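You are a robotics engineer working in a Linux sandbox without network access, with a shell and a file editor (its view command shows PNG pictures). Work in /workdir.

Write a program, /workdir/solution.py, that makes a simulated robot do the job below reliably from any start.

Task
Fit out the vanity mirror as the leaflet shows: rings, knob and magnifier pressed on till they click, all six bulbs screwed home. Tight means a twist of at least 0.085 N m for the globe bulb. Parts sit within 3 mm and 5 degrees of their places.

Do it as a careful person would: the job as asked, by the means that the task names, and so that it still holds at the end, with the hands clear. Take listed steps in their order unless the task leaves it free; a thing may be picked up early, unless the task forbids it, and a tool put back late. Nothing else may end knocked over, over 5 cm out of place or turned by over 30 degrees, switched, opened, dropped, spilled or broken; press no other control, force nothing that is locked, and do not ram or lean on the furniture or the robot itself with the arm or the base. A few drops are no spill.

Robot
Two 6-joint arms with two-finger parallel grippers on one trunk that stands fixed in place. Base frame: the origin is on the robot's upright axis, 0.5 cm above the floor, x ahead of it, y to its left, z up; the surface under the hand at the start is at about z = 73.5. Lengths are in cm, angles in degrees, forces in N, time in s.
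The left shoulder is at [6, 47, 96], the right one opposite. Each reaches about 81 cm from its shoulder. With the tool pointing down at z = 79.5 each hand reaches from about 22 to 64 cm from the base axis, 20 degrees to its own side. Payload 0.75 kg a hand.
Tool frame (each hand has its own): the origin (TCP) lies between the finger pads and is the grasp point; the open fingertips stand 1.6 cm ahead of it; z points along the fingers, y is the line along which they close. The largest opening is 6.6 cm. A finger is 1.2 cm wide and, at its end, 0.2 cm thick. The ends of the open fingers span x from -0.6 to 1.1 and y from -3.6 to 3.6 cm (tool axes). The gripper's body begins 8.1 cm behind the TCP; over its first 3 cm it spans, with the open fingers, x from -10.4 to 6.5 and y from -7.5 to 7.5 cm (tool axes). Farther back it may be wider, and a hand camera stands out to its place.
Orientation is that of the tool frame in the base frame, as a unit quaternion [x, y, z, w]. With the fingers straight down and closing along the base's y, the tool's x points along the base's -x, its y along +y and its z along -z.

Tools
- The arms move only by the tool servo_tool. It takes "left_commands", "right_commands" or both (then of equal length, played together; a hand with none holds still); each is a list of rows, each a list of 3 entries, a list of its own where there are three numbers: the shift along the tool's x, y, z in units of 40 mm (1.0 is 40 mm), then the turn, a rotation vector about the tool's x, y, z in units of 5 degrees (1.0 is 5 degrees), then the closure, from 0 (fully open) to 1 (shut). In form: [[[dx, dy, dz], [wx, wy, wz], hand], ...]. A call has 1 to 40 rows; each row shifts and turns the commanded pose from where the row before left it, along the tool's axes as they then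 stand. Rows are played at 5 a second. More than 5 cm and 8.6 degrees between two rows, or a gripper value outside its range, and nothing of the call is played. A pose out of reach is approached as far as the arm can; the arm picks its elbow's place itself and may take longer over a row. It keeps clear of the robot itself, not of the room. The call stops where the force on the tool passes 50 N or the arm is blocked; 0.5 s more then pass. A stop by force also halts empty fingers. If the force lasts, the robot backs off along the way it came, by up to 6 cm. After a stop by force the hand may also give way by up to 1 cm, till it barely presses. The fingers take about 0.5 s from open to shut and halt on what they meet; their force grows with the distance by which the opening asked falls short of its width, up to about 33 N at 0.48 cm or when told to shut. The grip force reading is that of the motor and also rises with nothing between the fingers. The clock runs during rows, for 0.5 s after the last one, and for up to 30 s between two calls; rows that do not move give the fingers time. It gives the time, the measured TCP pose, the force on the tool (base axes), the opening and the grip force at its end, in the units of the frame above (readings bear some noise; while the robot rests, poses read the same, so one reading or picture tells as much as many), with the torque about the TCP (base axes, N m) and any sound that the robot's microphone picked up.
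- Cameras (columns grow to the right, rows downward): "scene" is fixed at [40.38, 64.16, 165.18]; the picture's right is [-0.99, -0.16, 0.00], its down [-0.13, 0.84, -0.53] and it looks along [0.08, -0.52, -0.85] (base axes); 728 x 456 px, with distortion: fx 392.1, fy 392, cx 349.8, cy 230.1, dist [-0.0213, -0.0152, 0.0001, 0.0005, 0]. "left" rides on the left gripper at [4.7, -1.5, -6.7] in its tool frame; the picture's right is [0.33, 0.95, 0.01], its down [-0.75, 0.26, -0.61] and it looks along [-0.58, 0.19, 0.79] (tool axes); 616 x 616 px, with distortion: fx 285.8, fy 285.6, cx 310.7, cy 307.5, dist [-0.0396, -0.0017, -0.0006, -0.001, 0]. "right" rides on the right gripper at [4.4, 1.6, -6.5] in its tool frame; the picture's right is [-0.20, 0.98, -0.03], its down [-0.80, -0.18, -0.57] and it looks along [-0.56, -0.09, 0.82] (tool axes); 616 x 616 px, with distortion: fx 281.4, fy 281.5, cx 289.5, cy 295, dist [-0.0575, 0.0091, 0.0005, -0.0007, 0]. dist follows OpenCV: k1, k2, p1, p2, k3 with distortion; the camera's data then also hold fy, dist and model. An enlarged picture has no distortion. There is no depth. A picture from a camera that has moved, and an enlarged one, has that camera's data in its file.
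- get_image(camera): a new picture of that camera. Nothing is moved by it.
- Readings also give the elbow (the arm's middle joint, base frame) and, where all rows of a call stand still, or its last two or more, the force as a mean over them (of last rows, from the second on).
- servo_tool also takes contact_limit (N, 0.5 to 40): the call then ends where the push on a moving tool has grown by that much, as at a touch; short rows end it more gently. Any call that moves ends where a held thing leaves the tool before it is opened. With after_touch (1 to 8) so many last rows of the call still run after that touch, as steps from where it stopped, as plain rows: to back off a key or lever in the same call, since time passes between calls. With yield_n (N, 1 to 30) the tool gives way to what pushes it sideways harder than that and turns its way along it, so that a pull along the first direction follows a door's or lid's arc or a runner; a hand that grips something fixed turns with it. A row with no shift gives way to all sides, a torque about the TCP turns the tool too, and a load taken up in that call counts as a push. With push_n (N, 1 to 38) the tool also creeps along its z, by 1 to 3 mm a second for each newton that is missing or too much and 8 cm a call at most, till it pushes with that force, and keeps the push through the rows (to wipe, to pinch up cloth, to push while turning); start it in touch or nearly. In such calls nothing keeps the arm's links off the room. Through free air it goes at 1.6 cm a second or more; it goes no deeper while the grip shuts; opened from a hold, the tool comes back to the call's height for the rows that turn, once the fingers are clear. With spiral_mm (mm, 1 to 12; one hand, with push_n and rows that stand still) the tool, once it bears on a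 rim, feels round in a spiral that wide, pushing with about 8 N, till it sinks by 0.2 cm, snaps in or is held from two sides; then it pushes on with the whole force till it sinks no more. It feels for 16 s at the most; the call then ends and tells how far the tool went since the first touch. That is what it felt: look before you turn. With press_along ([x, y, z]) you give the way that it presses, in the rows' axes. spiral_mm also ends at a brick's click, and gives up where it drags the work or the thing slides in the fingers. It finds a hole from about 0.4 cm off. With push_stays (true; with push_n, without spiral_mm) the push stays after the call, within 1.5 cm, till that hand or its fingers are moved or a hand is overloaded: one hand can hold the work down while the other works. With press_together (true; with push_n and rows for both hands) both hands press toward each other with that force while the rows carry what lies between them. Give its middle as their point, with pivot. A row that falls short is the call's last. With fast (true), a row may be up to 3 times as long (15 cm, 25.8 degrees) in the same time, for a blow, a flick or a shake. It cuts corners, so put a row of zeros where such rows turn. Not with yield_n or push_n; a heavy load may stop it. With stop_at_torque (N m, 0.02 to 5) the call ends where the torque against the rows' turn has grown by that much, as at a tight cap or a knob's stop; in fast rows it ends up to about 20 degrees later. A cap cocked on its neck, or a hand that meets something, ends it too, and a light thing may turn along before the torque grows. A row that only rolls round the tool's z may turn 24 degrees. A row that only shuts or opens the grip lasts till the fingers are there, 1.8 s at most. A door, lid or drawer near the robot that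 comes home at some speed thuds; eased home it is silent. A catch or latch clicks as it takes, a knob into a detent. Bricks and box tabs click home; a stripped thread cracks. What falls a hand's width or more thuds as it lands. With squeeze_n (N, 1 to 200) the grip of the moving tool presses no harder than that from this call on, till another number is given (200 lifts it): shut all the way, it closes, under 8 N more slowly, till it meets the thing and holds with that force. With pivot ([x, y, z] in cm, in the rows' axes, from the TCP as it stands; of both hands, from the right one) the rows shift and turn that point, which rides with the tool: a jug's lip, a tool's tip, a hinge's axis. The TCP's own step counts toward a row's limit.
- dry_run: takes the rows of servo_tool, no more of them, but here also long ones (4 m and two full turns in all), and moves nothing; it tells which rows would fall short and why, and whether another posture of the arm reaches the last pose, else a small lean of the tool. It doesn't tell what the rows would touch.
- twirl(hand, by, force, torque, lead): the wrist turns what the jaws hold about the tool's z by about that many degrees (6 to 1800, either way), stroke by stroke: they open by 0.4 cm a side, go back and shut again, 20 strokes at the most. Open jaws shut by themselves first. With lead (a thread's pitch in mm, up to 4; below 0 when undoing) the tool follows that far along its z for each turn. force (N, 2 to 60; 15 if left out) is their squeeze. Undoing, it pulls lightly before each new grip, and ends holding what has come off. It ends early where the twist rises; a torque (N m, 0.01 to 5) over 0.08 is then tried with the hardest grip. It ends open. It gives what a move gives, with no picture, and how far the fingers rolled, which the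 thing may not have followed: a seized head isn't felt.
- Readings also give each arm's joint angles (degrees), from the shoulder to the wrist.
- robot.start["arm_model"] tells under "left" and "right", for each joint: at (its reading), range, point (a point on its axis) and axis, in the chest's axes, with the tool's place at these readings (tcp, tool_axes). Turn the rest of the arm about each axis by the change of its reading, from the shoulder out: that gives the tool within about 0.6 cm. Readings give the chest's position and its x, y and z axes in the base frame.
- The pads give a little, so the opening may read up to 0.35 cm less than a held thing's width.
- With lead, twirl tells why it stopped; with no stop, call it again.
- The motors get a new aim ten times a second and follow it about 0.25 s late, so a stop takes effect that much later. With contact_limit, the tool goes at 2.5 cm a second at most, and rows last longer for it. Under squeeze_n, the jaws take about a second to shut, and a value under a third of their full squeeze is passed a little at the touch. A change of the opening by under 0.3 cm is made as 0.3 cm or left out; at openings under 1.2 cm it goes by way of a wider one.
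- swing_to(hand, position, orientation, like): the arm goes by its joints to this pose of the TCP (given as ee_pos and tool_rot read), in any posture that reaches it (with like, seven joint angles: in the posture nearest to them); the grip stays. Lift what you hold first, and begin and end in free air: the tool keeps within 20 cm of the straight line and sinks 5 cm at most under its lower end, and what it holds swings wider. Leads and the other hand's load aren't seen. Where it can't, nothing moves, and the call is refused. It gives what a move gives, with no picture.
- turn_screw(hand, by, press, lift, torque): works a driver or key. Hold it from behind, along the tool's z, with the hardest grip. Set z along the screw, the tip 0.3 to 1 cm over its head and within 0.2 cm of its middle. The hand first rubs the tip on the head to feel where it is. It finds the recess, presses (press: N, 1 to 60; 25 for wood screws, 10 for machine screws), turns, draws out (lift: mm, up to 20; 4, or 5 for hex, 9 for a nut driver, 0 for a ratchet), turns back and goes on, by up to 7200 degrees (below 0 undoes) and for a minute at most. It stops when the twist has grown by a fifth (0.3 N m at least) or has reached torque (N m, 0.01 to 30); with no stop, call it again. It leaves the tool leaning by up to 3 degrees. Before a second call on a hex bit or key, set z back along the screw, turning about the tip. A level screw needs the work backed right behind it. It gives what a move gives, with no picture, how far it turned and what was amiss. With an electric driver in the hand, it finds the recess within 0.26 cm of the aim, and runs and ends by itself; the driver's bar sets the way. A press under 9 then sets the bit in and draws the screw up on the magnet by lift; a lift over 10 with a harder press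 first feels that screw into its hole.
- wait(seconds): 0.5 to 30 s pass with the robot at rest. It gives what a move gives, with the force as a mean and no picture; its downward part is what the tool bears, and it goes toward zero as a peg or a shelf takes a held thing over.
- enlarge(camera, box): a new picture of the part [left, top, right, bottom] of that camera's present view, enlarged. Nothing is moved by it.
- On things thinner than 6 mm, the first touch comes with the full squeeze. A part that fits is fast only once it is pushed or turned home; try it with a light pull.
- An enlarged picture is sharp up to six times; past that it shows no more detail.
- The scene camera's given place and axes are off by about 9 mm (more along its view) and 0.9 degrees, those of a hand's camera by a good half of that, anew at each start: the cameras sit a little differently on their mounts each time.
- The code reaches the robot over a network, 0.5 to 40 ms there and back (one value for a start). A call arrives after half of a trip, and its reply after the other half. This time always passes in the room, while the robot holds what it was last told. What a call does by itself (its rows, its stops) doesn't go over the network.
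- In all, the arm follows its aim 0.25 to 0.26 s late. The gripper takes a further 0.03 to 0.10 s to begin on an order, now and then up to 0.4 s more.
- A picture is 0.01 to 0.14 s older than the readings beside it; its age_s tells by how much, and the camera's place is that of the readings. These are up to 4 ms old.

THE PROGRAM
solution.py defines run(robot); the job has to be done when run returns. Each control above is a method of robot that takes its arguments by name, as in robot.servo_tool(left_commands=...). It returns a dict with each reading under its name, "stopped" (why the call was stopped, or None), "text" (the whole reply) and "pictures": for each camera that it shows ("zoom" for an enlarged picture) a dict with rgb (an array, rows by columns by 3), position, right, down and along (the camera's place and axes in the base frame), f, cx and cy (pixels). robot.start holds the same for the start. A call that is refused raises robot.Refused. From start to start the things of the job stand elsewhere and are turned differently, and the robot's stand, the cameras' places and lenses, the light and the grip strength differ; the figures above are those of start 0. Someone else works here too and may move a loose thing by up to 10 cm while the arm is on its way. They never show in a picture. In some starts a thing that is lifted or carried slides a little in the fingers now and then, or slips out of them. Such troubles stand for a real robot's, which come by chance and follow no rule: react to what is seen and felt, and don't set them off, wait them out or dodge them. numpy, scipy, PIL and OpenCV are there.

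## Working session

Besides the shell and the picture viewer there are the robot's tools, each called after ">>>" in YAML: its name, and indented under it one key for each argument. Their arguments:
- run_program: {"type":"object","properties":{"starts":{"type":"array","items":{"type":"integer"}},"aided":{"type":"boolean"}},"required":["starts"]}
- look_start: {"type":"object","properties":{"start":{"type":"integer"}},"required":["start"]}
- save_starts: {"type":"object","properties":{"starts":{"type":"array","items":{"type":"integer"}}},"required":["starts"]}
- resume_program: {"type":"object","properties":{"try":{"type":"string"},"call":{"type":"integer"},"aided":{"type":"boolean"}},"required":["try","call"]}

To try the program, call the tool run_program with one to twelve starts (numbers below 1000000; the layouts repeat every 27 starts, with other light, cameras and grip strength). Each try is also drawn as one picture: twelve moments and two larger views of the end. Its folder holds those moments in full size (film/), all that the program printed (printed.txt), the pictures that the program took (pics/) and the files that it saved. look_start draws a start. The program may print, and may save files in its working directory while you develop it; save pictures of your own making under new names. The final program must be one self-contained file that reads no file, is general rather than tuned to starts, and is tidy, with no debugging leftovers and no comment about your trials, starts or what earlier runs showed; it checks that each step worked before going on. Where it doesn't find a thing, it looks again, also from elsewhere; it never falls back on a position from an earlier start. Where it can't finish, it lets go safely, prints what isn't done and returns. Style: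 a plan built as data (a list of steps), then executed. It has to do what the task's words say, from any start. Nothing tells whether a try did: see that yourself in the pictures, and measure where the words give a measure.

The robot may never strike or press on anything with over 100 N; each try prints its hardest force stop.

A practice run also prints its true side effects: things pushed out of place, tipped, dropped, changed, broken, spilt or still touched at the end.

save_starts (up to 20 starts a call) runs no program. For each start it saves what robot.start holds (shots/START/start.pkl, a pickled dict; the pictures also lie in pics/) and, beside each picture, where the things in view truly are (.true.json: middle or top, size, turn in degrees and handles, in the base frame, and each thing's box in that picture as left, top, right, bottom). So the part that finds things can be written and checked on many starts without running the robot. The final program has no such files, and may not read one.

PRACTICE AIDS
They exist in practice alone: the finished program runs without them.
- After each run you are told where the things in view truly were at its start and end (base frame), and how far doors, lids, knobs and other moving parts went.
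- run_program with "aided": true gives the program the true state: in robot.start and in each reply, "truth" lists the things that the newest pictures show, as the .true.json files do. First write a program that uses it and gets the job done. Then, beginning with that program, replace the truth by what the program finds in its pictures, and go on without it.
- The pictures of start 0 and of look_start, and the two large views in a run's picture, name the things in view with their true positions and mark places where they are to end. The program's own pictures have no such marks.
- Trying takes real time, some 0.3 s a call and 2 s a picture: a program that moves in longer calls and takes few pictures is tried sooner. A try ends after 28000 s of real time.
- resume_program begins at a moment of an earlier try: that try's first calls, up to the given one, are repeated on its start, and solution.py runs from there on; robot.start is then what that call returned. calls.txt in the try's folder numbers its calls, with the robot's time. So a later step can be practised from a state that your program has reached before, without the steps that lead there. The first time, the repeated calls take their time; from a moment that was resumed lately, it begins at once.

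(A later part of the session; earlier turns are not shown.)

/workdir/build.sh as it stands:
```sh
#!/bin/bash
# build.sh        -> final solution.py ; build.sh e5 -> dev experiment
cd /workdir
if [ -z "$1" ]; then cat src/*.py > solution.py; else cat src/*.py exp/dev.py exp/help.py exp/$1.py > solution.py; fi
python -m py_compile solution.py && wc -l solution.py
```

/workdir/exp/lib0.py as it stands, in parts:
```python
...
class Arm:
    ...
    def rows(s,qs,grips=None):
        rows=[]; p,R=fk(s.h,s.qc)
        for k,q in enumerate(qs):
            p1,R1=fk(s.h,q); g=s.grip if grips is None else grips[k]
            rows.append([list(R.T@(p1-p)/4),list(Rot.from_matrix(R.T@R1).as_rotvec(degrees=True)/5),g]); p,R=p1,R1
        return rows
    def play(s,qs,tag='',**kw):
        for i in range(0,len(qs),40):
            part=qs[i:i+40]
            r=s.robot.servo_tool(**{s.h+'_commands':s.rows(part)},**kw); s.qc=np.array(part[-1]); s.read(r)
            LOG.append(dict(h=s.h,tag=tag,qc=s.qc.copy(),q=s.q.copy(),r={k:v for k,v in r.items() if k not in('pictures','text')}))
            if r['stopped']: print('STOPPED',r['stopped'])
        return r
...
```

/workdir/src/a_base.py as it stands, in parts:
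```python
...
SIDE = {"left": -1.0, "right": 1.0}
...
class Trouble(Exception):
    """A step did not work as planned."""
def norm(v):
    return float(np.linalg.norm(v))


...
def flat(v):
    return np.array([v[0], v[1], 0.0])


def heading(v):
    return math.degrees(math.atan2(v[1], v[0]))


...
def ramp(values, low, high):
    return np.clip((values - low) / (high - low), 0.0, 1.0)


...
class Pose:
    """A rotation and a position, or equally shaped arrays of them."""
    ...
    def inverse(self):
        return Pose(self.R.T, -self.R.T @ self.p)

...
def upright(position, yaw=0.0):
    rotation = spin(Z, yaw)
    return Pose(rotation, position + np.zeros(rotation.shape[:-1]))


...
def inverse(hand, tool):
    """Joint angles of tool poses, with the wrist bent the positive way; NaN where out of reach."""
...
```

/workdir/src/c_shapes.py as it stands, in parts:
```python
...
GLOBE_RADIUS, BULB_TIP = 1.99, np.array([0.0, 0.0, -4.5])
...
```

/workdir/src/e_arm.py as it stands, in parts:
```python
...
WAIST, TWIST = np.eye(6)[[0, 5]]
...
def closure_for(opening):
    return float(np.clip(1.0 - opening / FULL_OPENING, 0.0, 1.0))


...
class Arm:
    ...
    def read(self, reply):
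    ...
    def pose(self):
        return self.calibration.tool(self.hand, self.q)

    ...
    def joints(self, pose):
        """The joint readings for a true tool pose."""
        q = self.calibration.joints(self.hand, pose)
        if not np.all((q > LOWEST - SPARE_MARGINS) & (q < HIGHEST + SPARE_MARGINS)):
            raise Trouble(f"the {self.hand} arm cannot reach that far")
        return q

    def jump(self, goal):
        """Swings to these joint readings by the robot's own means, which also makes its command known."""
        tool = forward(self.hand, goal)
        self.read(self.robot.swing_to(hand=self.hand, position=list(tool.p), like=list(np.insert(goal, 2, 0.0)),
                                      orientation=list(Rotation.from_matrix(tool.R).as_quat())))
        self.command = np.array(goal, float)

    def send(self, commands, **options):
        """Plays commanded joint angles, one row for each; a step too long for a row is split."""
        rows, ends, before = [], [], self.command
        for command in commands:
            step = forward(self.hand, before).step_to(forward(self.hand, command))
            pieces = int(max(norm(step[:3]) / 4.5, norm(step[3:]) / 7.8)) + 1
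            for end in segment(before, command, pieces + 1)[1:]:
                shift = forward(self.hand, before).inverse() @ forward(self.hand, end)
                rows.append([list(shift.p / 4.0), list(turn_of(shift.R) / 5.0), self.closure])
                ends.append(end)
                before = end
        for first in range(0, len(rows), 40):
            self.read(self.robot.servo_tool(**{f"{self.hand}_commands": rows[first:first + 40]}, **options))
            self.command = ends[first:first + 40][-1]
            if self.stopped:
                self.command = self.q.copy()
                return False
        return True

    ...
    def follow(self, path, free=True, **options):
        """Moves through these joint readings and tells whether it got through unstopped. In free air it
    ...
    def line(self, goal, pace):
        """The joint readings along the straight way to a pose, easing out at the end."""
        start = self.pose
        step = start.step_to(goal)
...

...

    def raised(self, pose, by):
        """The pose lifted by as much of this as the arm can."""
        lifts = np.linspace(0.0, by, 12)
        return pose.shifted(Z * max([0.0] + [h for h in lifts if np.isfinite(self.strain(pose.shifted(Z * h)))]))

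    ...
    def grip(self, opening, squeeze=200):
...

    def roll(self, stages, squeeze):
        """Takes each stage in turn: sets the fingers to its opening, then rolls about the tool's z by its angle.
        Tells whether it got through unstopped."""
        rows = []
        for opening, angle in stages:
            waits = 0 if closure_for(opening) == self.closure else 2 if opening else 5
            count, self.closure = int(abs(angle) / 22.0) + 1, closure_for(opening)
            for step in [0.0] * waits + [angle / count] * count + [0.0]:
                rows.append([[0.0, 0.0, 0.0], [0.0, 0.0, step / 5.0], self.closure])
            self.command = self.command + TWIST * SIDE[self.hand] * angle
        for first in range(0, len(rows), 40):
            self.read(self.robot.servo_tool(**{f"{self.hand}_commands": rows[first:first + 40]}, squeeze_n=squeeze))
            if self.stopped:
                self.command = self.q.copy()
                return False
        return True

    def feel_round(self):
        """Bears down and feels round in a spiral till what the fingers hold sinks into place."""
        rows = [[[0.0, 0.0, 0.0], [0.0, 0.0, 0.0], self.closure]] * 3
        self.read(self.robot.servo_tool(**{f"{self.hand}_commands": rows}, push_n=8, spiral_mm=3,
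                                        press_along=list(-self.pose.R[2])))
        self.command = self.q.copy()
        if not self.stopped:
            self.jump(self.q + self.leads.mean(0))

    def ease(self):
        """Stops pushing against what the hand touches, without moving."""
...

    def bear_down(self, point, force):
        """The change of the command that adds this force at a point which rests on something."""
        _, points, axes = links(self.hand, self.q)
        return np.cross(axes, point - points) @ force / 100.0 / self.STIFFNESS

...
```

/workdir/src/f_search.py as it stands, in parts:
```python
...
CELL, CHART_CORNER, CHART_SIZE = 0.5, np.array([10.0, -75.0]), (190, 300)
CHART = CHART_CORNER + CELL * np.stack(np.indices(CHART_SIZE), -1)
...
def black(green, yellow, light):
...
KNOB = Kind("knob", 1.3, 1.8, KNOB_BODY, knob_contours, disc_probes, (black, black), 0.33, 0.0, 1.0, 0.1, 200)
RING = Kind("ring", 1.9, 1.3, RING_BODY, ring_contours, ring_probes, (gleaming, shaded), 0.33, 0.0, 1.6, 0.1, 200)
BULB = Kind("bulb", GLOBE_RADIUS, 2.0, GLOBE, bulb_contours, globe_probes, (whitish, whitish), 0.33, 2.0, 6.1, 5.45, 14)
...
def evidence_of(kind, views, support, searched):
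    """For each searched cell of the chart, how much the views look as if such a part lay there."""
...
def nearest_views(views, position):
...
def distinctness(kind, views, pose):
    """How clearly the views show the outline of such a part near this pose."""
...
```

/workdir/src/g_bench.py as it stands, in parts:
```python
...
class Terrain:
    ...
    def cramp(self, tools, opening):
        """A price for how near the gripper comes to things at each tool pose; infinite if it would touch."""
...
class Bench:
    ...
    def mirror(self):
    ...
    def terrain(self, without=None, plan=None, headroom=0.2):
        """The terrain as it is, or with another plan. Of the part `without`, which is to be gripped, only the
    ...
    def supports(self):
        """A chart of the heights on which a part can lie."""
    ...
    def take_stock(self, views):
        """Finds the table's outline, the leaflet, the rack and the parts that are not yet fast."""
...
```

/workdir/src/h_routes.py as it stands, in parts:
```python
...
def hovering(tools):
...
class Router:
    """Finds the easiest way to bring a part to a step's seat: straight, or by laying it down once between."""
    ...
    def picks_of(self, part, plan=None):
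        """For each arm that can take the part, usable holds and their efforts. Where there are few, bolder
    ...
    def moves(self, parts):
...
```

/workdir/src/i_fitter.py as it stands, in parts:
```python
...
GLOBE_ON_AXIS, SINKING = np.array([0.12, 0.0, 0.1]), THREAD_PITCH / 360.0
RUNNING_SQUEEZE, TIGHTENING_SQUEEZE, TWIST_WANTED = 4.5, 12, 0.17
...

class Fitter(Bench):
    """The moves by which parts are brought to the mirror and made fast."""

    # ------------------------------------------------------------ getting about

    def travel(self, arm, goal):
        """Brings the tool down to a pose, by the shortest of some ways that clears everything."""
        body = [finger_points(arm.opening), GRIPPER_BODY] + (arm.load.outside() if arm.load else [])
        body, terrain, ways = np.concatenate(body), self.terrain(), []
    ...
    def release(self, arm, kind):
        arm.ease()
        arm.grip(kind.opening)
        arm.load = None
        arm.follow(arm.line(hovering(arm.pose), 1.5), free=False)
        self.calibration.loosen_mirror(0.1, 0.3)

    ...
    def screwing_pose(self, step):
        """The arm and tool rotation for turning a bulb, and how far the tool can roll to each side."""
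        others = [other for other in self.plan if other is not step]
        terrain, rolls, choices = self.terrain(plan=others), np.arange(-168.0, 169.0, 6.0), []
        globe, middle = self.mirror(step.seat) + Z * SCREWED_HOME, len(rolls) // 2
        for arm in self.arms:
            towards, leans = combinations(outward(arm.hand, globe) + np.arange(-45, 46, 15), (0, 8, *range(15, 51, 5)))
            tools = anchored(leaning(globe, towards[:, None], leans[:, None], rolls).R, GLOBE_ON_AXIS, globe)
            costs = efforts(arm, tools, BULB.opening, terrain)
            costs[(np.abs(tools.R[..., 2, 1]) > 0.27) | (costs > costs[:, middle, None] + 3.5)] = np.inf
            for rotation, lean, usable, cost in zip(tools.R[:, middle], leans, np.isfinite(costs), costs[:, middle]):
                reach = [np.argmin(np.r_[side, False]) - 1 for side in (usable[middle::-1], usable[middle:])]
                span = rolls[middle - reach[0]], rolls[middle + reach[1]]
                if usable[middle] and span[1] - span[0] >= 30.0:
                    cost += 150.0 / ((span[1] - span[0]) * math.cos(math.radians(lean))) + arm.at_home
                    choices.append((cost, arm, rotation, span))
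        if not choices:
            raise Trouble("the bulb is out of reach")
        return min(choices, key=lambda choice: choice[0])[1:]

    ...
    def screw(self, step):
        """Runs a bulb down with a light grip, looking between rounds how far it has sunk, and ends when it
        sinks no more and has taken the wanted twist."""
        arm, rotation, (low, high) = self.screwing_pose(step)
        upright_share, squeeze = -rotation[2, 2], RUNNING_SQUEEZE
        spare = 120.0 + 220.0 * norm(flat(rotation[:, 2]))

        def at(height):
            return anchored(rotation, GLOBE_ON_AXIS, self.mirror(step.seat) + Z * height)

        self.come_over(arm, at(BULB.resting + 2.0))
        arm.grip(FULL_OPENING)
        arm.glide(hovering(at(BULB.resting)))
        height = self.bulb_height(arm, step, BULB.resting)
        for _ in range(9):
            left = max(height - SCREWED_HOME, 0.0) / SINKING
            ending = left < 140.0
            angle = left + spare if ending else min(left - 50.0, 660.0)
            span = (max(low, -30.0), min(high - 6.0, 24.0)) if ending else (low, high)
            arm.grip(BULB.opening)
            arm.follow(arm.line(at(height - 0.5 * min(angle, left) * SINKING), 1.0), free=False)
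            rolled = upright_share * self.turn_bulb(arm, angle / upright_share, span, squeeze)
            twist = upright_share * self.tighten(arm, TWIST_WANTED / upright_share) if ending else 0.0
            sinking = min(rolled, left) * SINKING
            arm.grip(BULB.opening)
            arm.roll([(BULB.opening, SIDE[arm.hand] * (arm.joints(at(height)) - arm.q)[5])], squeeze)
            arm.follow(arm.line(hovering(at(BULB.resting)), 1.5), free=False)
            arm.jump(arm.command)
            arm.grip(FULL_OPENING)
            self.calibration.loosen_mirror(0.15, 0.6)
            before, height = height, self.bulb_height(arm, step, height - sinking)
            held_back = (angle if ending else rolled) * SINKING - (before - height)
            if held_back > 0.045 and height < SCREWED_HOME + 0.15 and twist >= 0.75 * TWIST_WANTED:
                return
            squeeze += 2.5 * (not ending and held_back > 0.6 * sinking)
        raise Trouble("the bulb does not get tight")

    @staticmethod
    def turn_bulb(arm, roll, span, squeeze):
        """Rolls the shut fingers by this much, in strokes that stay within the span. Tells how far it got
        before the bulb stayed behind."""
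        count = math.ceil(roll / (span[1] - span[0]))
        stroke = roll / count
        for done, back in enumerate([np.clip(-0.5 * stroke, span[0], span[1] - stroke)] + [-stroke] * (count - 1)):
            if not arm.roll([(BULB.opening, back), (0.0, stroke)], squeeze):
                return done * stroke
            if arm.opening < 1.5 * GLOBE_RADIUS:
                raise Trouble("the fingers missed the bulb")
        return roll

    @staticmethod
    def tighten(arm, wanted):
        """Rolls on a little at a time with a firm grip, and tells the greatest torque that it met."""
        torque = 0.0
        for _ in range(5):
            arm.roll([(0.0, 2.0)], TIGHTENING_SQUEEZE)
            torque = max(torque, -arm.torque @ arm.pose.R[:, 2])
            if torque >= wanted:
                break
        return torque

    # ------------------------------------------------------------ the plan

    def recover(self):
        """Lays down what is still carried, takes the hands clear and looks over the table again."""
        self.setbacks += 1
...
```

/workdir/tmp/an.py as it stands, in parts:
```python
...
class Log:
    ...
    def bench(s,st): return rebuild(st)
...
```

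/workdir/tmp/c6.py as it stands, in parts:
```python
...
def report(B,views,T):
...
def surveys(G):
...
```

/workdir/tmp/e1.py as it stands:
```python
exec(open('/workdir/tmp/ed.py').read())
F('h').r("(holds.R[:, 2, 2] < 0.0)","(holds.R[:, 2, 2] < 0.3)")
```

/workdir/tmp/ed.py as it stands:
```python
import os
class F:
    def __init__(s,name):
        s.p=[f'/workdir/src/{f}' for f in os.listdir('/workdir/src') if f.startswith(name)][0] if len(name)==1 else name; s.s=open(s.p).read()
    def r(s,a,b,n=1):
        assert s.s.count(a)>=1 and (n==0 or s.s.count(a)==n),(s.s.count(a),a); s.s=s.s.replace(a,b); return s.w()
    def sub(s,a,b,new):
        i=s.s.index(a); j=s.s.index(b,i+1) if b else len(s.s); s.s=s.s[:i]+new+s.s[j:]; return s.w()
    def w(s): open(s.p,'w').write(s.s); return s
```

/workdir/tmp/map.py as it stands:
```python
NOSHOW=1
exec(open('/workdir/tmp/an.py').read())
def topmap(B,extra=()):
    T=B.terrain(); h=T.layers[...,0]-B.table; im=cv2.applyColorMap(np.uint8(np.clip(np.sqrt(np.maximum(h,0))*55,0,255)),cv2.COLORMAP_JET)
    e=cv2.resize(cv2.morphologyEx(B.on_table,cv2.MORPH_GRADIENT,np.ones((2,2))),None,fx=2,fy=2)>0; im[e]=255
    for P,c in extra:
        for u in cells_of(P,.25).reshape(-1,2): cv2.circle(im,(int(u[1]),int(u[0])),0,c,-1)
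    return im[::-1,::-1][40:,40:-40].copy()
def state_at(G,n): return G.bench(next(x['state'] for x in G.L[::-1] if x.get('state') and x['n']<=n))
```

```bash
cd /workdir && cat > tmp/jm.py <<'E'
NOSHOW=1
exec(open('/workdir/tmp/an.py').read())
# jm.py RUN lo hi : joint misses of each follow
G=Log(sys.argv[1]); lo,hi=map(int,sys.argv[2:4])
for e in G.L:
    if e.get('tag')=='<follow' and lo<=e['n']<=hi:
        a=e['args'][0]; path=e['args'][1]
        print(e['n'],a[1][0],'q',a[2].round(),'miss',(a[2]-path[-1])[:5] if path else None,'cmd-q',(a[3]-a[2])[:5],'leads',a[8][:,1],a[8][:,2],a[8][:,4])
E
python tmp/jm.py 037_start304 436 462; python tmp/fs.py runs/037* 2>&1 | cut -c1-150
```

```text
436 r q [  10.   57.   38.   44.   86. -125.] miss [-0.02  0.45  0.14 -0.23 -0.23] cmd-q [ 0.2  -0.82 -0.73  0.6   0.18] leads [-0.64 -2.71] [-0.67 -1.99] [0.68 0.09]
438 r q [  16.   58.   37.   45.   82. -122.] miss [-0.03  0.1  -1.34 -0.04  0.1 ] cmd-q [ 0.21 -0.74 -0.65  0.54 -0.01] leads [-0.7  -2.73] [-0.4  -1.18] [0.66 0.03]
439 r q [  16.   60.   40.   44.   78. -124.] miss [-0.01 -0.42  0.14 -0.16 -0.25] cmd-q [ 0.21 -0.28 -0.55  0.1   0.28] leads [-0.45 -2.64] [-0.49 -1.21] [0.71 0.18]
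441 r q [  16.   63.   41.   45.   77. -126.] miss [ 0.07  0.15 -0.57 -0.14  0.35] cmd-q [-0.18 -0.59  0.08  0.7  -0.17] leads [-0.45 -2.64] [-0.49 -1.21] [0.71 0.18]
442 r q [  16.   63.   41.   46.   77. -127.] miss [ 0.01  0.16 -0.65 -0.1   0.43] cmd-q [-0.13 -0.61  0.16  0.66 -0.24] leads [-0.45 -2.64] [-0.49 -1.21] [0.71 0.18]
446 r q [  13.   60.   37.   45.   83. -124.] miss [-0.02  0.59 -0.89 -0.15  0.59] cmd-q [-0.1  -3.23 -0.32  0.19  0.11] leads [-0.45 -2.64] [-0.49 -1.21] [0.71 0.18]
447 r q [  13.   59.   32.   44.   87. -120.] miss [-0.12 -0.19  0.83 -0.12 -0.13] cmd-q [ 0.02 -2.45 -2.04  0.16  0.83] leads [-0.41 -2.53] [-0.65 -1.71] [0.78 0.21]
448 r q [30. 48. 44. -0. 73.  0.] miss None cmd-q [ 0.18 -2.9  -0.04 -0.17 -0.42] leads [-0.48 -2.75] [-0.29 -1.59] [ 0.66 -0.17]
450 r q [30. 48. 46. -0. 69.  0.] miss [ 0.06  0.16 -0.71  0.05  0.32] cmd-q [-0.18 -0.64  0.43 -0.11 -0.49] leads [-0.48 -2.75] [ 0.14 -1.44] [ 0.59 -0.36]
453 r q [29. 46. 54. -1. 64.  0.] miss [-0.06  0.47 -0.47 -0.08  0.42] cmd-q [-0.06 -3.22  0.61  0.03 -0.79] leads [-0.58 -3.03] [ 0.42 -1.35] [ 0.51 -0.62]
456 r q [30. 52. 53. -0. 58.  0.] miss [ 0.12 -0.   -0.88  0.44 -0.13] cmd-q [ 0.07 -0.57 -0.47  0.09 -0.49] leads [-0.58 -3.03] [ 0.42 -1.35] [ 0.51 -0.62]
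461 r q [29. 44. 55. -1. 63. -0.] miss [ 0.03 -1.67  1.06 -0.33 -0.09] cmd-q [-0.15 -1.37 -0.64  0.27  0.6 ] leads [-0.58 -3.03] [ 0.42 -1.35] [ 0.51 -0.62]
314 526 0 5.45 [ 0.05 -0.17 -0.54  5.19  0.38  0.05 -1.33  3.25  0.28  0.13 -1.59  3.25]
310 478 0 5.46 [ 0.03 -0.   -0.58  5.2   0.42  0.01 -1.36  3.3   0.4   0.02 -1.72  3.3 ]
307 628 8 5.44 [-0.4   0.07 -0.63  5.15  0.53  0.13 -1.06  3.31  0.82  0.16 -1.64  3.25]
306 546 0 5.31 [ 0.08  0.01 -0.3   5.19  0.43  0.04 -1.01  3.33  0.47  0.13 -1.27  3.37]
308 453 0 5.45 [ 0.18 -0.   -0.04  5.21  0.28 -0.02 -0.94  3.34  0.4   0.02 -1.16  3.36]
314 596 0 5.4 [ 0.1  -0.29 -0.25  5.19  0.3   0.26 -0.85  3.34  0.27  0.26 -0.94  3.4 ]
316 542 0 5.41 [ 0.1  -0.05 -0.31  5.15  0.1  -0.02 -0.82  3.36  0.25  0.05 -1.02  3.38]
306 684 15 5.41 [-0.1   0.15 -0.08  5.17 -0.    0.41 -0.87  3.37 -0.53  0.25 -0.99  3.4 ]
311 694 8 5.43 [ 0.07  0.03 -0.01  5.14  0.5   0.03 -0.87  3.37  0.47  0.12 -1.02  3.4 ]
313 856 0 5.45 [ 0.12 -0.07 -0.16  5.22  0.19  0.   -0.85  3.37  0.1  -0.01 -0.85  3.44]
315 774 0 5.44 [ 0.1  -0.03 -0.19  5.17  0.29 -0.02 -0.76  3.37  0.4   0.02 -0.97  3.43]
314 925 0 5.46 [ 0.1   0.1  -0.49  5.21  0.42  0.06 -1.24  3.38  0.45  0.04 -1.29  3.32]
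317 504 0 5.44 [ 0.16  0.11 -0.19  5.21  0.06  0.   -0.6   3.38  0.25  0.07 -0.81  3.44]
304 740 0 5.35 [ 0.28 -0.12 -0.1   5.17  0.1   0.04 -0.68  3.39  0.08  0.17 -0.84  3.46]
309 680 15 5.42 [ 0.43  0.01  0.23  5.2  -0.25 -0.07 -0.38  3.59 -0.09  0.   -0.69  3.61]
311 610 15 5.43 [ 0.1  -0.02  0.18  5.18  0.08  0.1  -0.4   3.59  0.21  0.19 -0.6   3.44]
304 454 15 5.45 [ 0.64 -0.26  0.25  5.17 -0.27 -0.19 -0.32  3.64 -1.08 -0.79  0.4   1.91]
315 668 15 5.42 [ 0.65  0.06  0.71  5.17  0.22 -0.58  0.06  3.71  0.09 -0.56  0.05  5.19]
314 742 20 5.41 [ 0.72 -0.09  0.65  5.21  0.37 -0.07  0.23  3.72  0.3  -0.09  0.18  3.7 ]
72 [ 0.14 -0.01 -0.12  5.19  0.21  0.03 -0.69  3.45] [0.16 0.09 0.22 0.02 0.19 0.16 0.26 0.08]
```

```bash
cd /workdir && python - <<'E'
NOSHOW=1
import sys
exec(open('/workdir/tmp/an.py').read())
G=Log('037_start304')
for n in list(range(441,447))+list(range(455,461)):
    r=G.calls[n]['r']
    if 't' in r: print(n,r['t'],r['right_joint angles'],r['right_ee_pos'],r['right_wrist_force'])
for n in (457,458): print([ (round(x[1][2]*5),round(x[2],1)) for x in G.calls[n]['kw']['right_commands']])
# ease stats
D=[]
for run in sorted(glob.glob('runs/037*')):
    G=Log(run); d=[]
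    for e in G.L:
        if e.get('tag')=='>release':
            h=e['args'][1][1]; n=e['n']; r0=next(G.calls[k]['r'] for k in range(n,0,-1) if h+'_ee_pos' in G.calls[k]['r']); P=[np.array(r[h+'_ee_pos']) for r in(r0,G.calls[n+1]['r'],G.calls[n+2]['r'])]
            d.append([norm((P[1]-P[0])[:2]),(P[1]-P[0])[2],norm((P[2]-P[0])[:2]),(P[2]-P[0])[2]])
    d=np.array(d)*10; print(run[-3:],'mean',d.mean(0),'max',d.max(0))
E
```

```text
441 668.2 [15.9, 62.5, 0.0, 40.6, 45.4, 76.8, -126.4] [59.83, -17.27, 83.4] [0.1, 0.4, 1.2]
442 669.5 [15.8, 62.9, 0.0, 40.6, 45.5, 76.6, -126.9] [59.85, -17.31, 83.09] [-0.9, -1.5, 2.2]
444 671.0 [15.9, 63.0, 0.0, 39.7, 45.4, 76.9, -126.6] [60.0, -17.17, 83.44] [-8.2, -3.1, 0.3]
445 672.3 [15.9, 63.0, 0.0, 39.1, 45.5, 77.3, -126.4] [60.1, -17.12, 83.78] [-1.7, -1.5, 0.3]
446 674.3 [13.5, 60.4, 0.0, 36.9, 44.7, 82.8, -124.5] [60.62, -19.56, 87.61] [-0.2, 0.1, -2.9]
455 687.3 [29.4, 46.0, 0.0, 54.8, -0.7, 62.9, 0.2] [59.08, -17.3, 87.79] [9.5, 6.3, -0.3]
456 689.5 [29.6, 51.5, 0.0, 52.9, 0.0, 58.1, 0.2] [60.13, -16.3, 83.48] [-7.5, -5.0, 2.0]
457 696.0 [29.5, 51.8, 0.0, 53.5, 0.2, 57.3, 113.7] [60.09, -16.39, 82.86] [3.7, 2.0, -0.6]
458 704.9 [29.8, 51.7, 0.0, 52.2, 0.4, 57.4, 113.7] [60.38, -15.65, 83.84] [-2.6, -1.2, 1.0]
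459 706.2 [29.9, 51.6, 0.0, 52.2, 0.2, 57.4, 113.7] [60.38, -15.65, 83.86] [-0.7, -0.9, -0.3]
460 708.2 [29.9, 51.6, 0.0, 52.3, 0.3, 57.6, -0.1] [60.3, -15.7, 83.76] [-2.5, -1.9, 0.1]
[(-19, 0.2), (-19, 0.2), (-19, 0.2), (-19, 0.2), (-19, 0.2), (-19, 0.2), (0, 0.2), (0, 1.0), (0, 1.0), (0, 1.0), (0, 1.0), (0, 1.0), (21, 1.0), (21, 1.0), (21, 1.0), (21, 1.0), (21, 1.0), (21, 1.0), (21, 1.0), (21, 1.0), (21, 1.0), (21, 1.0), (21, 1.0), (0, 1.0)]
[(0, 0.2), (0, 0.2), (-21, 0.2), (-21, 0.2), (-21, 0.2), (-21, 0.2), (-21, 0.2), (-21, 0.2), (-21, 0.2), (-21, 0.2), (-21, 0.2), (-21, 0.2), (-21, 0.2), (0, 0.2), (0, 1.0), (0, 1.0), (0, 1.0), (0, 1.0), (0, 1.0), (21, 1.0), (21, 1.0), (21, 1.0), (21, 1.0), (21, 1.0), (21, 1.0), (21, 1.0), (21, 1.0), (21, 1.0), (21, 1.0), (21, 1.0), (0, 1.0)]
304 mean [0.75 1.02 1.27 1.04] max [2.78 7.7  5.   8.6 ]
306 mean [ 0.25 -0.23  0.48 -0.22] max [1.27 0.6  1.77 2.2 ]
307 mean [0.28 0.22 0.61 0.02] max [1.17 1.   1.3  1.  ]
308 mean [0.22 0.24 0.37 0.02] max [0.86 1.7  0.92 1.8 ]
309 mean [ 0.3  -0.02  0.41 -0.01] max [1.63 1.   1.58 1.1 ]
310 mean [0.31 0.58 0.72 0.4 ] max [2.38 7.5  2.97 5.  ]
311 mean [0.21 0.09 0.6  0.04] max [0.89 1.8  1.53 4.4 ]
313 mean [0.37 0.31 1.16 0.38] max [2.06 2.   3.4  6.6 ]
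314 mean [0.39 0.11 0.73 0.19] max [1.3  1.7  3.72 6.  ]
315 mean [0.23 0.04 0.62 0.11] max [0.58 2.1  1.89 2.6 ]
316 mean [0.24 0.4  0.66 0.22] max [0.64 2.8  1.73 3.  ]
317 mean [0.25 0.02 0.52 0.22] max [1.14 2.3  1.35 6.5 ]
```

```bash
cd /workdir && python - <<'E'
exec(open('tmp/ed.py').read())
F('e').sub('''        if not self.stopped:
            self.jump(self.q + self.leads.mean(0))''','''    def bear_down''','''        if not self.stopped:
            self.jump(self.q)

''')
F('e').r('''    def raised(self, pose, by):''','''    def centre(self, position):
        """Brings the open hand back to a position if it has sprung aside or up, or sagged far."""
        for _ in range(3):
            off = self.pose.p - position
            if norm(flat(off)) > 0.35 or not -0.8 < off[2] < 0.4:
                self.follow(self.line(Pose(self.pose.R, position), 1.0))

    def raised(self, pose, by):''')
F('i').r('''        arm.ease()
        arm.grip(kind.opening)
        arm.load = None
''','''        position = arm.pose.p
        arm.grip(kind.opening)
        arm.load = None
        arm.centre(position)
''')
F('i').r('''"""The arm and tool rotation for turning a bulb, and how far the tool can roll to each side."""''','''"""The arm and tool rotation for turning a bulb, how far the tool can roll to each side, and how widely
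        the fingers can open meanwhile."""''')
F('i').sub('''            for rotation, lean, usable, cost in zip(tools.R[:, middle]''','''        if not choices:''','''            for k in np.flatnonzero(np.isfinite(costs[:, middle])):
                back, on = (np.argmax(np.isinf(np.r_[side, np.inf])) for side in (costs[k, middle::-1], costs[k, middle:]))
                span, stroke = (rolls[middle - back + 1], rolls[middle + on - 1]), tools[k, middle - back + 1:middle + on]
                if span[1] - span[0] >= 30.0:
                    slowness = 150.0 / ((span[1] - span[0]) * math.cos(math.radians(leans[k])))
                    opening = max([BULB.opening] + [wide for wide in (5.7, 6.2) if terrain.cramp(stroke, wide).max() <= 2.0])
                    choices.append((costs[k, middle] + slowness + arm.at_home, arm, tools.R[k, middle], span, opening))
''')
F('i').r("arm, rotation, (low, high) = self.screwing_pose(step)","arm, rotation, (low, high), opening = self.screwing_pose(step)")
F('i').sub('''            arm.grip(BULB.opening)
            arm.follow(arm.line(at(height - 0.5''','''            arm.follow(arm.line(hovering(at(BULB.resting)), 1.5)''','''            grasp = at(height - 0.5 * min(angle, left) * SINKING)
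            arm.grip(opening)
            arm.follow(arm.line(grasp, 1.0))
            rolled = upright_share * self.turn_bulb(arm, grasp.p, strokes(angle / upright_share, span), opening, squeeze)
            twist = upright_share * self.tighten(arm, TWIST_WANTED / upright_share) if ending else 0.0
            sinking = min(rolled, left) * SINKING
            self.wind_back(arm, grasp.p, SIDE[arm.hand] * (arm.joints(at(height)) - arm.q)[5], opening)
''')
F('i').sub('''    @staticmethod
    def turn_bulb''','''    @staticmethod
    def tighten''','''    @staticmethod
    def wind_back(arm, position, angle, opening):
        """Opens the fingers and rolls them round the globe without touching it."""
        arm.grip(opening)
        arm.centre(position)
        arm.roll(angle, opening)
        arm.centre(position)

    def turn_bulb(self, arm, position, rolls, opening, squeeze):
        """Plays the strokes, and tells how far the shut fingers rolled before the bulb stayed behind."""
        rolled = 0.0
        for back, on in rolls:
            self.wind_back(arm, position, back, opening)
            if not arm.roll(on, 0.0, squeeze):
                break
            if arm.opening < 1.5 * GLOBE_RADIUS:
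                raise Trouble("the fingers missed the bulb")
            rolled += on
        return rolled

''')
F('i').r("arm.roll([(0.0, 2.0)], TIGHTENING_SQUEEZE)","arm.roll(2.0, 0.0, TIGHTENING_SQUEEZE)")
F('i').r('''class Fitter(Bench):''','''def strokes(angle, span):
    """Rolls, back and on, that together turn by this angle and stay within the span."""
    count = math.ceil(angle / (span[1] - span[0]))
    stroke = angle / count
    return [(np.clip(-0.5 * stroke, span[0], span[1] - stroke), stroke)] + [(-stroke, stroke)] * (count - 1)


class Fitter(Bench):''')
F('e').sub('''    def roll(self, stages, squeeze):''','''    def feel_round''','''    def roll(self, angle, opening, squeeze=200):
        """Sets the fingers and then rolls about the tool's z. Tells whether it got through unstopped."""
        count, waits = int(abs(angle) / 22.0) + 1, 5 * (closure_for(opening) != self.closure)
        self.closure = closure_for(opening)
        steps = [0.0] * waits + [angle / count] * count + [0.0]
        self.play([[[0.0, 0.0, 0.0], [0.0, 0.0, step / 5.0], self.closure] for step in steps],
                  self.command + TWIST * SIDE[self.hand] * angle, squeeze_n=squeeze)
        return not self.stopped

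''')
F('e').r('''    def send(self, commands, **options):''','''    def play(self, rows, command, **options):
        """Plays rows that end at this command, unless they are stopped."""
        self.read(self.robot.servo_tool(**{f"{self.hand}_commands": rows}, **options))
        self.command = self.q.copy() if self.stopped else command

    def send(self, commands, **options):''')
F('e').r('''            self.read(self.robot.servo_tool(**{f"{self.hand}_commands": rows[first:first + 40]}, **options))
            self.command = ends[first:first + 40][-1]
            if self.stopped:
                self.command = self.q.copy()
                return False''','''            self.play(rows[first:first + 40], ends[first:first + 40][-1], **options)
            if self.stopped:
                return False''')
F('e').sub('''        self.read(self.robot.servo_tool(**{f"{self.hand}_commands": rows}, push_n=8''','''        if not self.stopped:
            self.jump(self.q)''','''        self.play(rows, self.command, push_n=8, spiral_mm=3, press_along=list(-self.pose.R[2]))
''')
E
grep -n "def __getitem__" -A3 src/a_base.py; for r in 306 308 313 314; do echo == $r; grep -B7 -A1 "recover\|force\| N\b" tmp/tr_$r.txt | grep -v "mirror True" | cut -c1-120; done
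```

```text
94:    def __getitem__(self, index):
95-        return Pose(self.R[index], self.p[index])
96-
97-    def inverse(self):
== 306
155  load 0.98 129 [ 0.01 -0.   -0.01 -0.07  0.24 -0.05] w3.52
158  load 0.82 110 [ 0.   -0.   -0.01 -0.03  0.08  0.  ] w3.52
161   press
      178 None snap
      179 stopped in row 2 (right hand): the force on the tool passed its limit at 53 N (the readings are from after the
180 == ring [11.6  0.5] t 278
== 308
487   bulb_height 4.586 0.92
487 == bulb [11.6  0.5] t 793
487 move 8.9 left [33.15 17.8  75.77] lean 30  
495  locate 0.82 [-0.08  0.1  -0.03  0.96 -5.72 -1.55]
500  load 0.96 78 [ 0.07 -0.03 -0.01  3.78 -8.14 -7.38] w3.76
500   put_on
500   recover
500   lay_down
== 313
58 == knob [  4. -10.] t 89
58 !best_move no knob lies where it can be taken
58   recover
--
104 == knob [  4. -10.] t 152
104 !best_move no knob lies where it can be taken
104   recover
== 314
257  load 0.98 138 [-0.03  0.01  0.   -0.06 -0.15  0.03] w3.55
257   lay_down
261  load 0.97 135 [-0.   -0.01  0.01  0.16 -0.06  0.03] w3.55
265 move 2.1 left [46.32 -2.26 75.99] lean 20  
273  locate 0.97 [   0.03    0.04   -0.02   -0.     -0.   -150.  ]
277   recover
--
807  load 0.98 44 [-0.    0.   -0.    0.1  -0.28  0.74] w3.76
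811 move 3.4 left [43.21 44.79 75.39] lean 38  
817  locate 0.95 [ 0.07 -0.25 -0.08 -0.11  1.05 -0.37]
822  load 0.93 70 [ 0.03 -0.01  0.02 -0.08  0.28 -0.27] w3.65
822   put_on
      824 stopped in row 5 (left hand): the held thing left the tool; the commanded pose is now the measured one None
824 !travel the left arm was stopped: stopped in row 5 (left h
824   recover
```

```bash
cd /workdir && python - <<'E'
exec(open('tmp/ed.py').read())
F('i').r('''        arm.grip(opening)
        arm.centre(position)
        arm.roll(angle, opening)''','''        arm.grip(opening, RUNNING_SQUEEZE)
        arm.centre(position)
        arm.roll(angle, opening, RUNNING_SQUEEZE)''')
F('e').r("def roll(self, angle, opening, squeeze=200):","def roll(self, angle, opening, squeeze):")
E
python tmp/cl.py 037_start306 165 180 | cut -c1-100; cat tmp/c7.py; python tmp/c7.py 037_start313 58 knob; grep -A1 "== knob" tmp/tr_313.txt | tail -1
```

```text
165 pic ([48.5, 0.6, 76.5], -92.0)
166 servo r 3 roll 0 at [12.12  8.84 10.39] F [-11.  -6.  -1.] Tz 0.02 w 2.82 g 0  
167 servo r 13 roll -0 at [11.22  9.22  3.24] F [-7. -4.  1.] Tz 0.02 w 2.82 g 0  
168 servo r 4 roll 0 at [11.15  9.28  3.2 ] F [-1. -1.  6.] Tz -0.00 w 2.82 g 1  
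169 servo r 4 roll -0 at [11.13  9.29  3.15] F [ 0. -1. 10.] Tz 0.01 w 2.86 g 1  
170 servo r 4 roll -0 at [11.15  9.33  3.1 ] F [-9. -5. 14.] Tz -0.11 w 2.91 g 2  
171 servo r 4 roll 0 at [11.13  9.35  3.06] F [-11.  -7.  20.] Tz -0.07 w 2.92 g 3  
172 servo r 4 roll 0 at [11.14  9.35  3.05] F [ 7.  3. 26.] Tz -0.00 w 2.92 g 3  
173 servo r 4 roll -0 at [11.13  9.35  3.07] F [-9. -7. 23.] Tz -0.04 w 2.92 g 3  
174 servo r 4 roll 1 at [11.14  9.37  3.05] F [ 3. -0. 31.] Tz 0.01 w 2.92 g 3  
175 servo r 4 roll -0 at [11.12  9.39  3.03] F [-2. -4. 37.] Tz -0.05 w 2.94 g 3  
176 servo r 4 roll 0 at [11.12  9.4   3.04] F [-19. -11.  33.] Tz -0.16 w 2.98 g 4  
177 servo r 4 roll 1 at [11.13  9.39  3.03] F [-5. -1. 39.] Tz -0.13 w 2.96 g 3  
178 servo r 4 roll 0 at [11.16  9.38  3.  ] F [-2. -1. 42.] Tz -0.14 w 2.91 g 3 snap 
179 servo r 4 roll -2 at [11.16  9.31  3.08] F [-5. -3.  5.] Tz 0.01 w 2.86 g 0  stopped in row 2 (r
180 servo r 6 roll -1 at [10.95  9.79  7.26] F [-1. -0. -4.] Tz -0.01 w 2.82 g 0  
NOSHOW=1
src=open('/workdir/tmp/c6.py').read().split("if __name__")[0]; exec(src)
G=Log(sys.argv[1]); kind=KINDS[sys.argv[3]]
for n,B,views,T in surveys(G):
    if n<int(sys.argv[2]): continue
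    B.take_stock(views); print(n,[(p.kind.name,p.pose.p,round(p.ev,2)) for p in B.loose if p.kind is kind],[t['centre'] for t in T if NAMES.get(t['name']) is kind])
    ev=evidence_of(kind,views,B.supports(),np.ones(CHART_SIZE,bool))
    im=cv2.applyColorMap(np.uint8(np.clip(ev,0,1)*255),cv2.COLORMAP_JET); im[cv2.morphologyEx(B.on_table,cv2.MORPH_GRADIENT,np.ones((2,2)))>0]=255
    ims=[cv2.resize(im[::-1,::-1],(616,390))]
    if len(sys.argv)>4:
        p=np.array([float(sys.argv[4]),float(sys.argv[5]),B.table]); c=cells_of(p); w=ev[c[0]-10:c[0]+11,c[1]-10:c[1]+11]; k=np.array(np.unravel_index(w.argmax(),w.shape))+c-10; p=np.r_[CHART[tuple(k)],B.supports()[tuple(k)]+kind.lying]
        print(p,w.max(),[round(distinctness(kind,[v],upright(p)),2) for v in nearest_views(views,p)])
        for v in sorted([v for v in views if look_up(v,p[None])[1][0]],key=lambda v:norm(v.pose.p-p))[:5]:
            b=bgr(v); drawfit(b,v,kind.contours,upright(p),(255,0,255)); ims.append(b)
    ims[0]=np.vstack([ims[0],np.zeros((226,616,3),np.uint8)]); montage(ims,'tmp/m0.png',3,.75,[str(i) for i in range(len(ims))]); break
58 [] [[26.0, -25.2, 74.9]]
150 move 2.9 right [ 26.5  -25.    74.06] lean 10  
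```

```bash
cd /workdir && rm -f tmp/m0.png; python tmp/c7.py 037_start313 58 knob 26 -25.2
```

```text
58 [] [[26.0, -25.2, 74.9]]
[ 28.   -22.    74.03] 0.42632637089227005 [np.float64(0.39), np.float64(0.41), np.float64(0.45)]
```

View /workdir/tmp/m0.png

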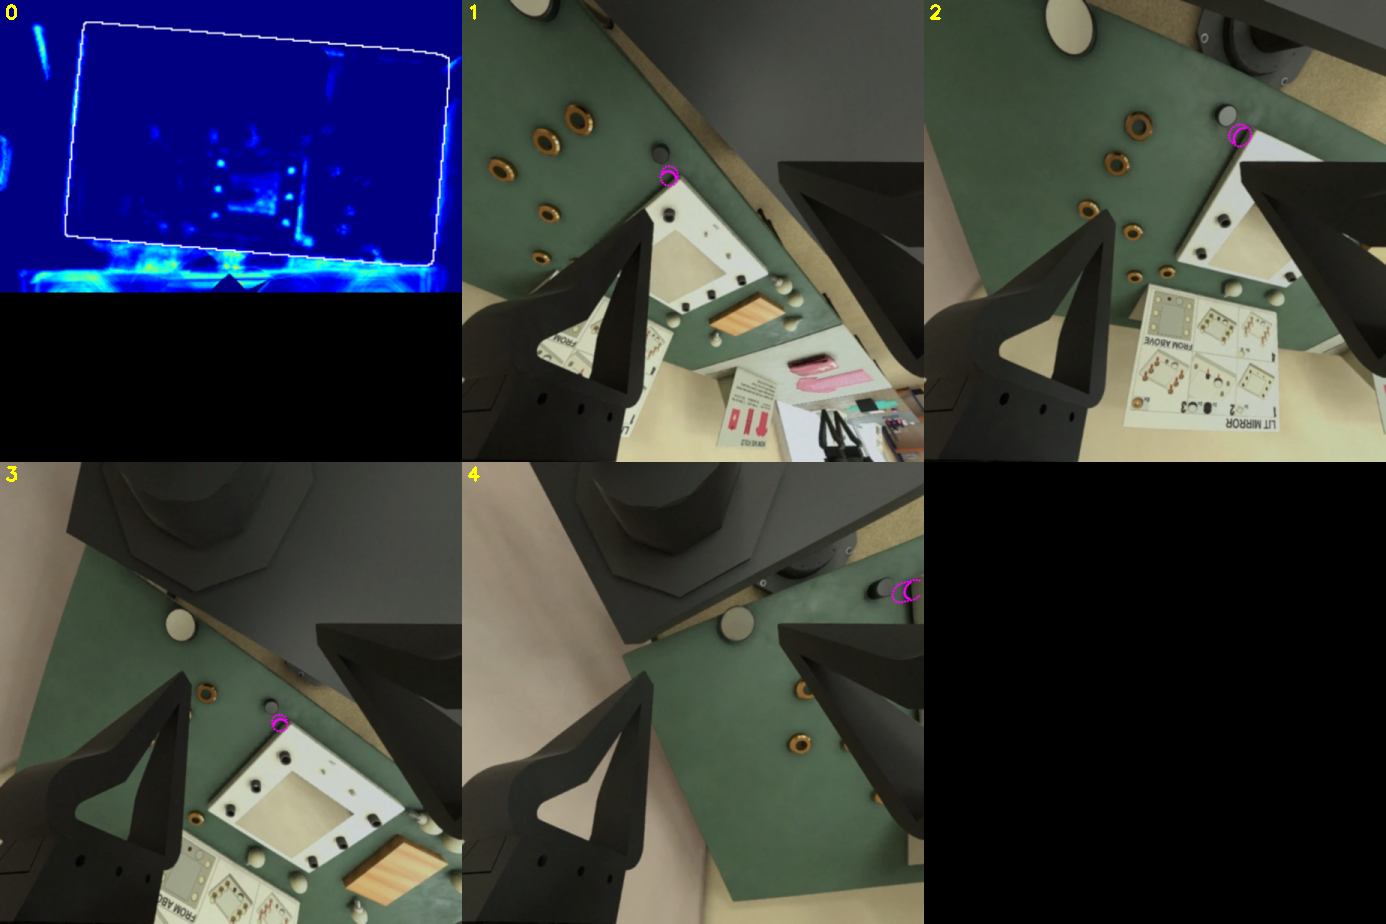

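```bash
cd /workdir && cat tmp/c6.py; cat > tmp/c10.py <<'E'
NOSHOW=1
src=open('/workdir/tmp/c6.py').read().split("if __name__")[0]; exec(src)
def dusky(green,yellow,light): return ramp(green,0.9,0.6)*ramp(yellow,0.45,0.3)*ramp(light,-0.15,-0.6)
def dusky2(green,yellow,light): return ramp(green,0.75,0.45)*ramp(yellow,0.3,0.15)*ramp(light,-0.1,-0.45)
def dusky3(green,yellow,light): return np.maximum(black(green,yellow,light),ramp(green,0.5,0.25)*ramp(yellow,0.25,0.12)*ramp(light,-0.1,-0.35))
for run in [r for p in sys.argv[1:] for r in sorted(glob.glob('runs/'+p+'*'))]:
    G=Log(run); loc=next(e for e in G.L if e.get('tag')=='<locate')
    n,B,views,T=next(surveys(G)); t=[t['centre'] for t in T if NAMES.get(t['name']) is KNOB]
    if not t: continue
    keep=B.find_parts; got={}; B.find_parts=lambda v,s: got.update(s=s); B.take_stock(views); S=B.supports(); out=[]
    near=np.linalg.norm(CHART-t[0][:2],axis=-1)<2.5
    for L in(black,dusky,dusky2,dusky3):
        k=replace(KNOB,likenesses=(L,L)); ev=evidence_of(k,views,S,got['s'])*np.where(S>B.table,.8,1); o=[]
        for m in(near,~near):
            c=np.unravel_index((ev*m).argmax(),CHART_SIZE); p=upright(np.r_[CHART[c],S[c]]); o+=[ev[c],ev[c]*distinctness(KNOB,nearest_views(views,p.p),p)]
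        out.append(o)
    print(run[-3:],*[np.array(o) for o in out],flush=True)
E
(python tmp/c10.py 035 032_start2[23] > tmp/o1.txt 2>&1 & python tmp/c10.py 037 032_start24 > tmp/o2.txt 2>&1; wait); cat tmp/o1.txt tmp/o2.txt | python -c "
import sys,re,numpy as np
np.set_printoptions(precision=2,suppress=True,linewidth=200)
A=np.array([[float(x) for x in re.findall(r'[\d.]+',l)] for l in sys.stdin]); B=A[:,1:].reshape(-1,4,4); print(len(A))
for i in range(4): print('true ev',np.sort(B[:,i,0])[:4],'clear',np.sort(B[:,i,1])[:4],'false ev',np.sort(B[:,i,2])[-4:],'clear',np.sort(B[:,i,3])[-4:],'ratio',np.sort(B[:,i,0]/B[:,i,2])[:4])
"
```

```text
NOSHOW=1
exec(open('/workdir/tmp/an.py').read())
def verify(B,views,kind,p):
    vs=sorted([v for v in views if look_up(v,p+circle(kind.radius+.5,0,12))[1].mean()>.9],key=lambda v:norm(v.pose.p-p))[:4]; shape=globe_contours if kind is BULB else kind.contours
    if not vs: return 0
    return np.mean([contrast(v,shape,best_shift(v,shape,upright(p),[X,Y],.7,1.),np.zeros((1,3)),1.5)[0] for v in vs])
def report(B,views,T):
    m=[t for t in T if t['name']=='vanity mirror'][0]; D=upright(np.add(m['centre'],[0,0,.5]),m['yaw'])@B.mirror.inverse(); used=set(); E=[];AX=[];bad=[]
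    for t in T:
        if t['name'] not in NAMES: continue
        P=truepose(t)
        if any(norm((D@q.pose).p-P.p)<1.5 for q in B.mounted()): continue
        c=[p for p in B.loose if p.kind is NAMES[t['name']]]; p=min(c,key=lambda p:norm((D@p.pose).p-P.p)) if c else None
        e=norm(flat((D@p.pose).p-P.p)) if p else 9
        if e>1.5: bad.append((t['name'],t['centre'])); continue
        used.add(p); E.append(e)
        if p.kind is BULB: AX.append(round(angle_between((D@p.pose).R[:,2],P.R[:,2])))
    txt=''
    for k,ch in B.evidence.items():
        ps=[p for p in used if p.kind is k]; c=np.unravel_index(ch.argmax(),CHART_SIZE); q=np.r_[CHART[c],B.supports()[c]+k.lying]
        txt+=f" {k.name[0]} {min([p.ev for p in ps] or [0]):.2f}/{min([verify(B,views,k,p.pose.p) for p in ps] or [0]):.2f} vs {ch.max():.2f}/{verify(B,views,k,q):.2f}"
    print(f'err {np.max(E):.2f} axes',*AX,txt,'MISS' if bad else '',*bad,*[('FALSE',p.kind.name,p.pose.p,round(p.ev,2)) for p in B.loose if p not in used])
def surveys(G):
    for i,e in G.notes('>take_stock'):
        B=G.bench(e['state']); ns=[n for n,c in G.calls.items() if c['call']=='get_image' and n<=e['n']]; k=16 if G.dir.split('/')[-1]<'032' else 2*len(SWEEP); ns=ns[:k] if len(ns)<=k+6 else ns[-k:]
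        views=[G.view(B,n) for n in ns]; T=[]
        for v in views:
            for t in v.truth or []:
                if not any(t['name']==u['name'] and norm(np.subtract(t['centre'],u['centre']))<.5 for u in T): T.append(t)
        yield e['n'],B,views,T
if __name__=='__main__':
  for a in sys.argv[1:]:
    if a.startswith('018'):
        ts=Bench.take_stock; SW=SWEEP[:]
        def keep(s,views): s.views=views; ts(s,views)
        Bench.take_stock=keep; rb=Replay(a); B=Bench(rb); B.get_to_know(); print(a[-2:],end=' '); report(B,B.views,rb.T); Bench.take_stock=ts
    else:
        for n,B,views,T in surveys(Log(a)): B.take_stock(views); print(n,end=' '); report(B,views,T)
30
true ev [0.41 0.42 0.56 0.59] clear [0.24 0.35 0.41 0.48] false ev [0.61 0.61 0.61 0.63] clear [0.18 0.2  0.27 0.31] ratio [0.76 0.88 0.89 1.03]
true ev [0.55 0.56 0.57 0.59] clear [0.33 0.41 0.46 0.49] false ev [0.65 0.66 0.67 0.68] clear [0.25 0.25 0.28 0.33] ratio [0.86 0.88 0.98 1.  ]
true ev [0.38 0.42 0.49 0.5 ] clear [0.3  0.33 0.34 0.34] false ev [0.57 0.59 0.6  0.6 ] clear [0.17 0.18 0.19 0.23] ratio [0.88 0.93 1.   1.04]
true ev [0.56 0.56 0.59 0.6 ] clear [0.36 0.41 0.47 0.48] false ev [0.61 0.61 0.63 0.66] clear [0.19 0.23 0.26 0.29] ratio [0.89 1.   1.07 1.07]
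```

```bash
cd /workdir && python - <<'E'
exec(open('tmp/ed.py').read())
F('f').r('''def shaded(green''','''def dusky(green, yellow, light):
    sheen = ramp(green, 0.5, 0.25) * ramp(yellow, 0.25, 0.12) * ramp(light, -0.1, -0.35)
    return np.maximum(black(green, yellow, light), sheen)


def shaded(green''').r("disc_probes, (black, black)","disc_probes, (dusky, dusky)")
E
cat > tmp/c11.py <<'E'
NOSHOW=1
src=open('/workdir/tmp/c6.py').read().split("if __name__")[0]; exec(src)
for run in [r for p in sys.argv[1:] for r in sorted(glob.glob('runs/'+p+'*'))]:
    n,B,views,T=next(surveys(Log(run)))
    if any(t['name']=='vanity mirror' for t in T): B.take_stock(views); print(run[-3:],end=' '); report(B,views,T)
E
(python tmp/c11.py 035 > tmp/o1.txt 2>&1 & python tmp/c11.py 037 > tmp/o2.txt 2>&1; wait); cat tmp/o1.txt tmp/o2.txt | sed 's/  m .* b [0-9./]* vs [0-9./]*//' | cut -c1-150
```

```text
270 err 0.54 axes 6 7 8 9 6 7 
272 err 0.63 axes 6 7 6 5 8 MISS ('globe bulb', [45.2, 25.6, 75.6]) ('FALSE', 'bulb', array([44.85, 24.85, 75.44]), np.float64(0.92))
273 err 0.38 axes 10 3 7 2 6 6 
274 err 0.46 axes 2 7 6 4 6 7 
275 err 0.80 axes 3 6 6 6 4 6 
276 err 0.43 axes 4 4 2 7 2 3 
278 err 0.52 axes 3 2 4 2 6 2 
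285 err 0.38 axes 6 6 5 5 7 6 
291 err 0.87 axes 8 2 7 6 6 3 
292 err 0.50 axes 6 6 2 2 5 2 
293 err 0.67 axes 3 14 3 0 7 6 
306 err 0.79 axes 4 6 7 6 8 5 
307 err 1.02 axes 2 6 6 7 6 6 
308 err 0.70 axes 17 3 3 3 4 5 
309 err 0.59 axes 4 3 4 4 7 7 
310 err 0.48 axes 4 6 7 4 4 4 
311 err 0.89 axes 3 5 7 2 2 5 
313 err 0.49 axes 2 6 2 7 2 2 
314 err 0.47 axes 5 11 2 6 2 4 
315 err 0.49 axes 7 6 6 6 3 6 
316 err 0.96 axes 2 2 4 3 8 6 
317 err 0.79 axes 8 5 6 6 2 10 
```

```bash
cd /workdir && python tmp/c6.py 035_start274 | cut -c1-260; ./build.sh empty
```

```text
58 err 0.46 axes 2 7 6 4 6 7  m 0.70/0.69 vs 0.38/0.15 k 0.75/0.85 vs 0.51/0.19 r 0.91/0.70 vs 0.37/0.45 b 0.84/0.80 vs 0.47/0.31 
113 err 0.64 axes 2 7 6 4 6 7  m 0.74/0.70 vs 0.42/0.15 k 0.76/0.72 vs 0.53/0.40 r 0.92/0.71 vs 0.42/0.10 b 0.86/0.81 vs 0.48/0.35 
455 err 0.21 axes 2 7 6 5 6 7  r 0.93/0.71 vs 0.41/0.10 b 0.87/0.81 vs 0.51/0.35 
2137 solution.py
```

```bash
cd /workdir && grep -A6 "^45[0-9] ==" tmp/tr_274.txt | cut -c1-100; python - <<'E'
exec(open('/workdir/tmp/map.py').read())
G=Log('035_start274')
for n in (406,455):
    e=[e for e in G.L if e.get('tag')=='>carry_out' and e['n']==n][0]; B=G.bench(e['state']); st=[s for s in B.plan if not s.placed][0]; r=Router(B,st)
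    for p in B.loose:
        if p.kind is RING: print(p.pose.p,B.mirror.inverse()(p.pose.p),[(a.hand,len(c),c.min()) for a,_,H,c in r.picks_of(p)],[m.cost for m in r.moves([p])][:3],B.table,B.leaflet and (B.leaflet.p,heading(B.leaflet.R[:,0])))
E
```

```text
455 == ring [-11.6  -8. ] t 674
455 move 2.5 right [ 36.5 -38.5  74.1] lean 30  
460  locate 0.92 [ 0.28 -0.18 -0.    0.    0.    0.  ]
465  load 0.99 141 [-0.05  0.   -0.01  0.06 -0.1   0.03] w3.67
465   put_on
470  mirror True 0.97 229 [-0.    0.    0.    0.01]
470  load 0.98 139 [ 0.    0.    0.    0.02  0.09 -0.03] w3.67
[ 36.71 -38.7   73.3 ] [ 40.75 -12.6   -3.4 ] [] [] 74.0932936960535 (array([72.5 ,  6.5 , 74.01]), 6.000000000000001)
[ 36.5 -38.5  74.1] [ 40.52 -12.78  -2.6 ] [('right', 176, np.float64(0.052704358275283164))] [np.float64(2.5051227012121524)] 74.09669985066515 (array([72.5,  6.5, 74.1]), 6.000000000000001)
```

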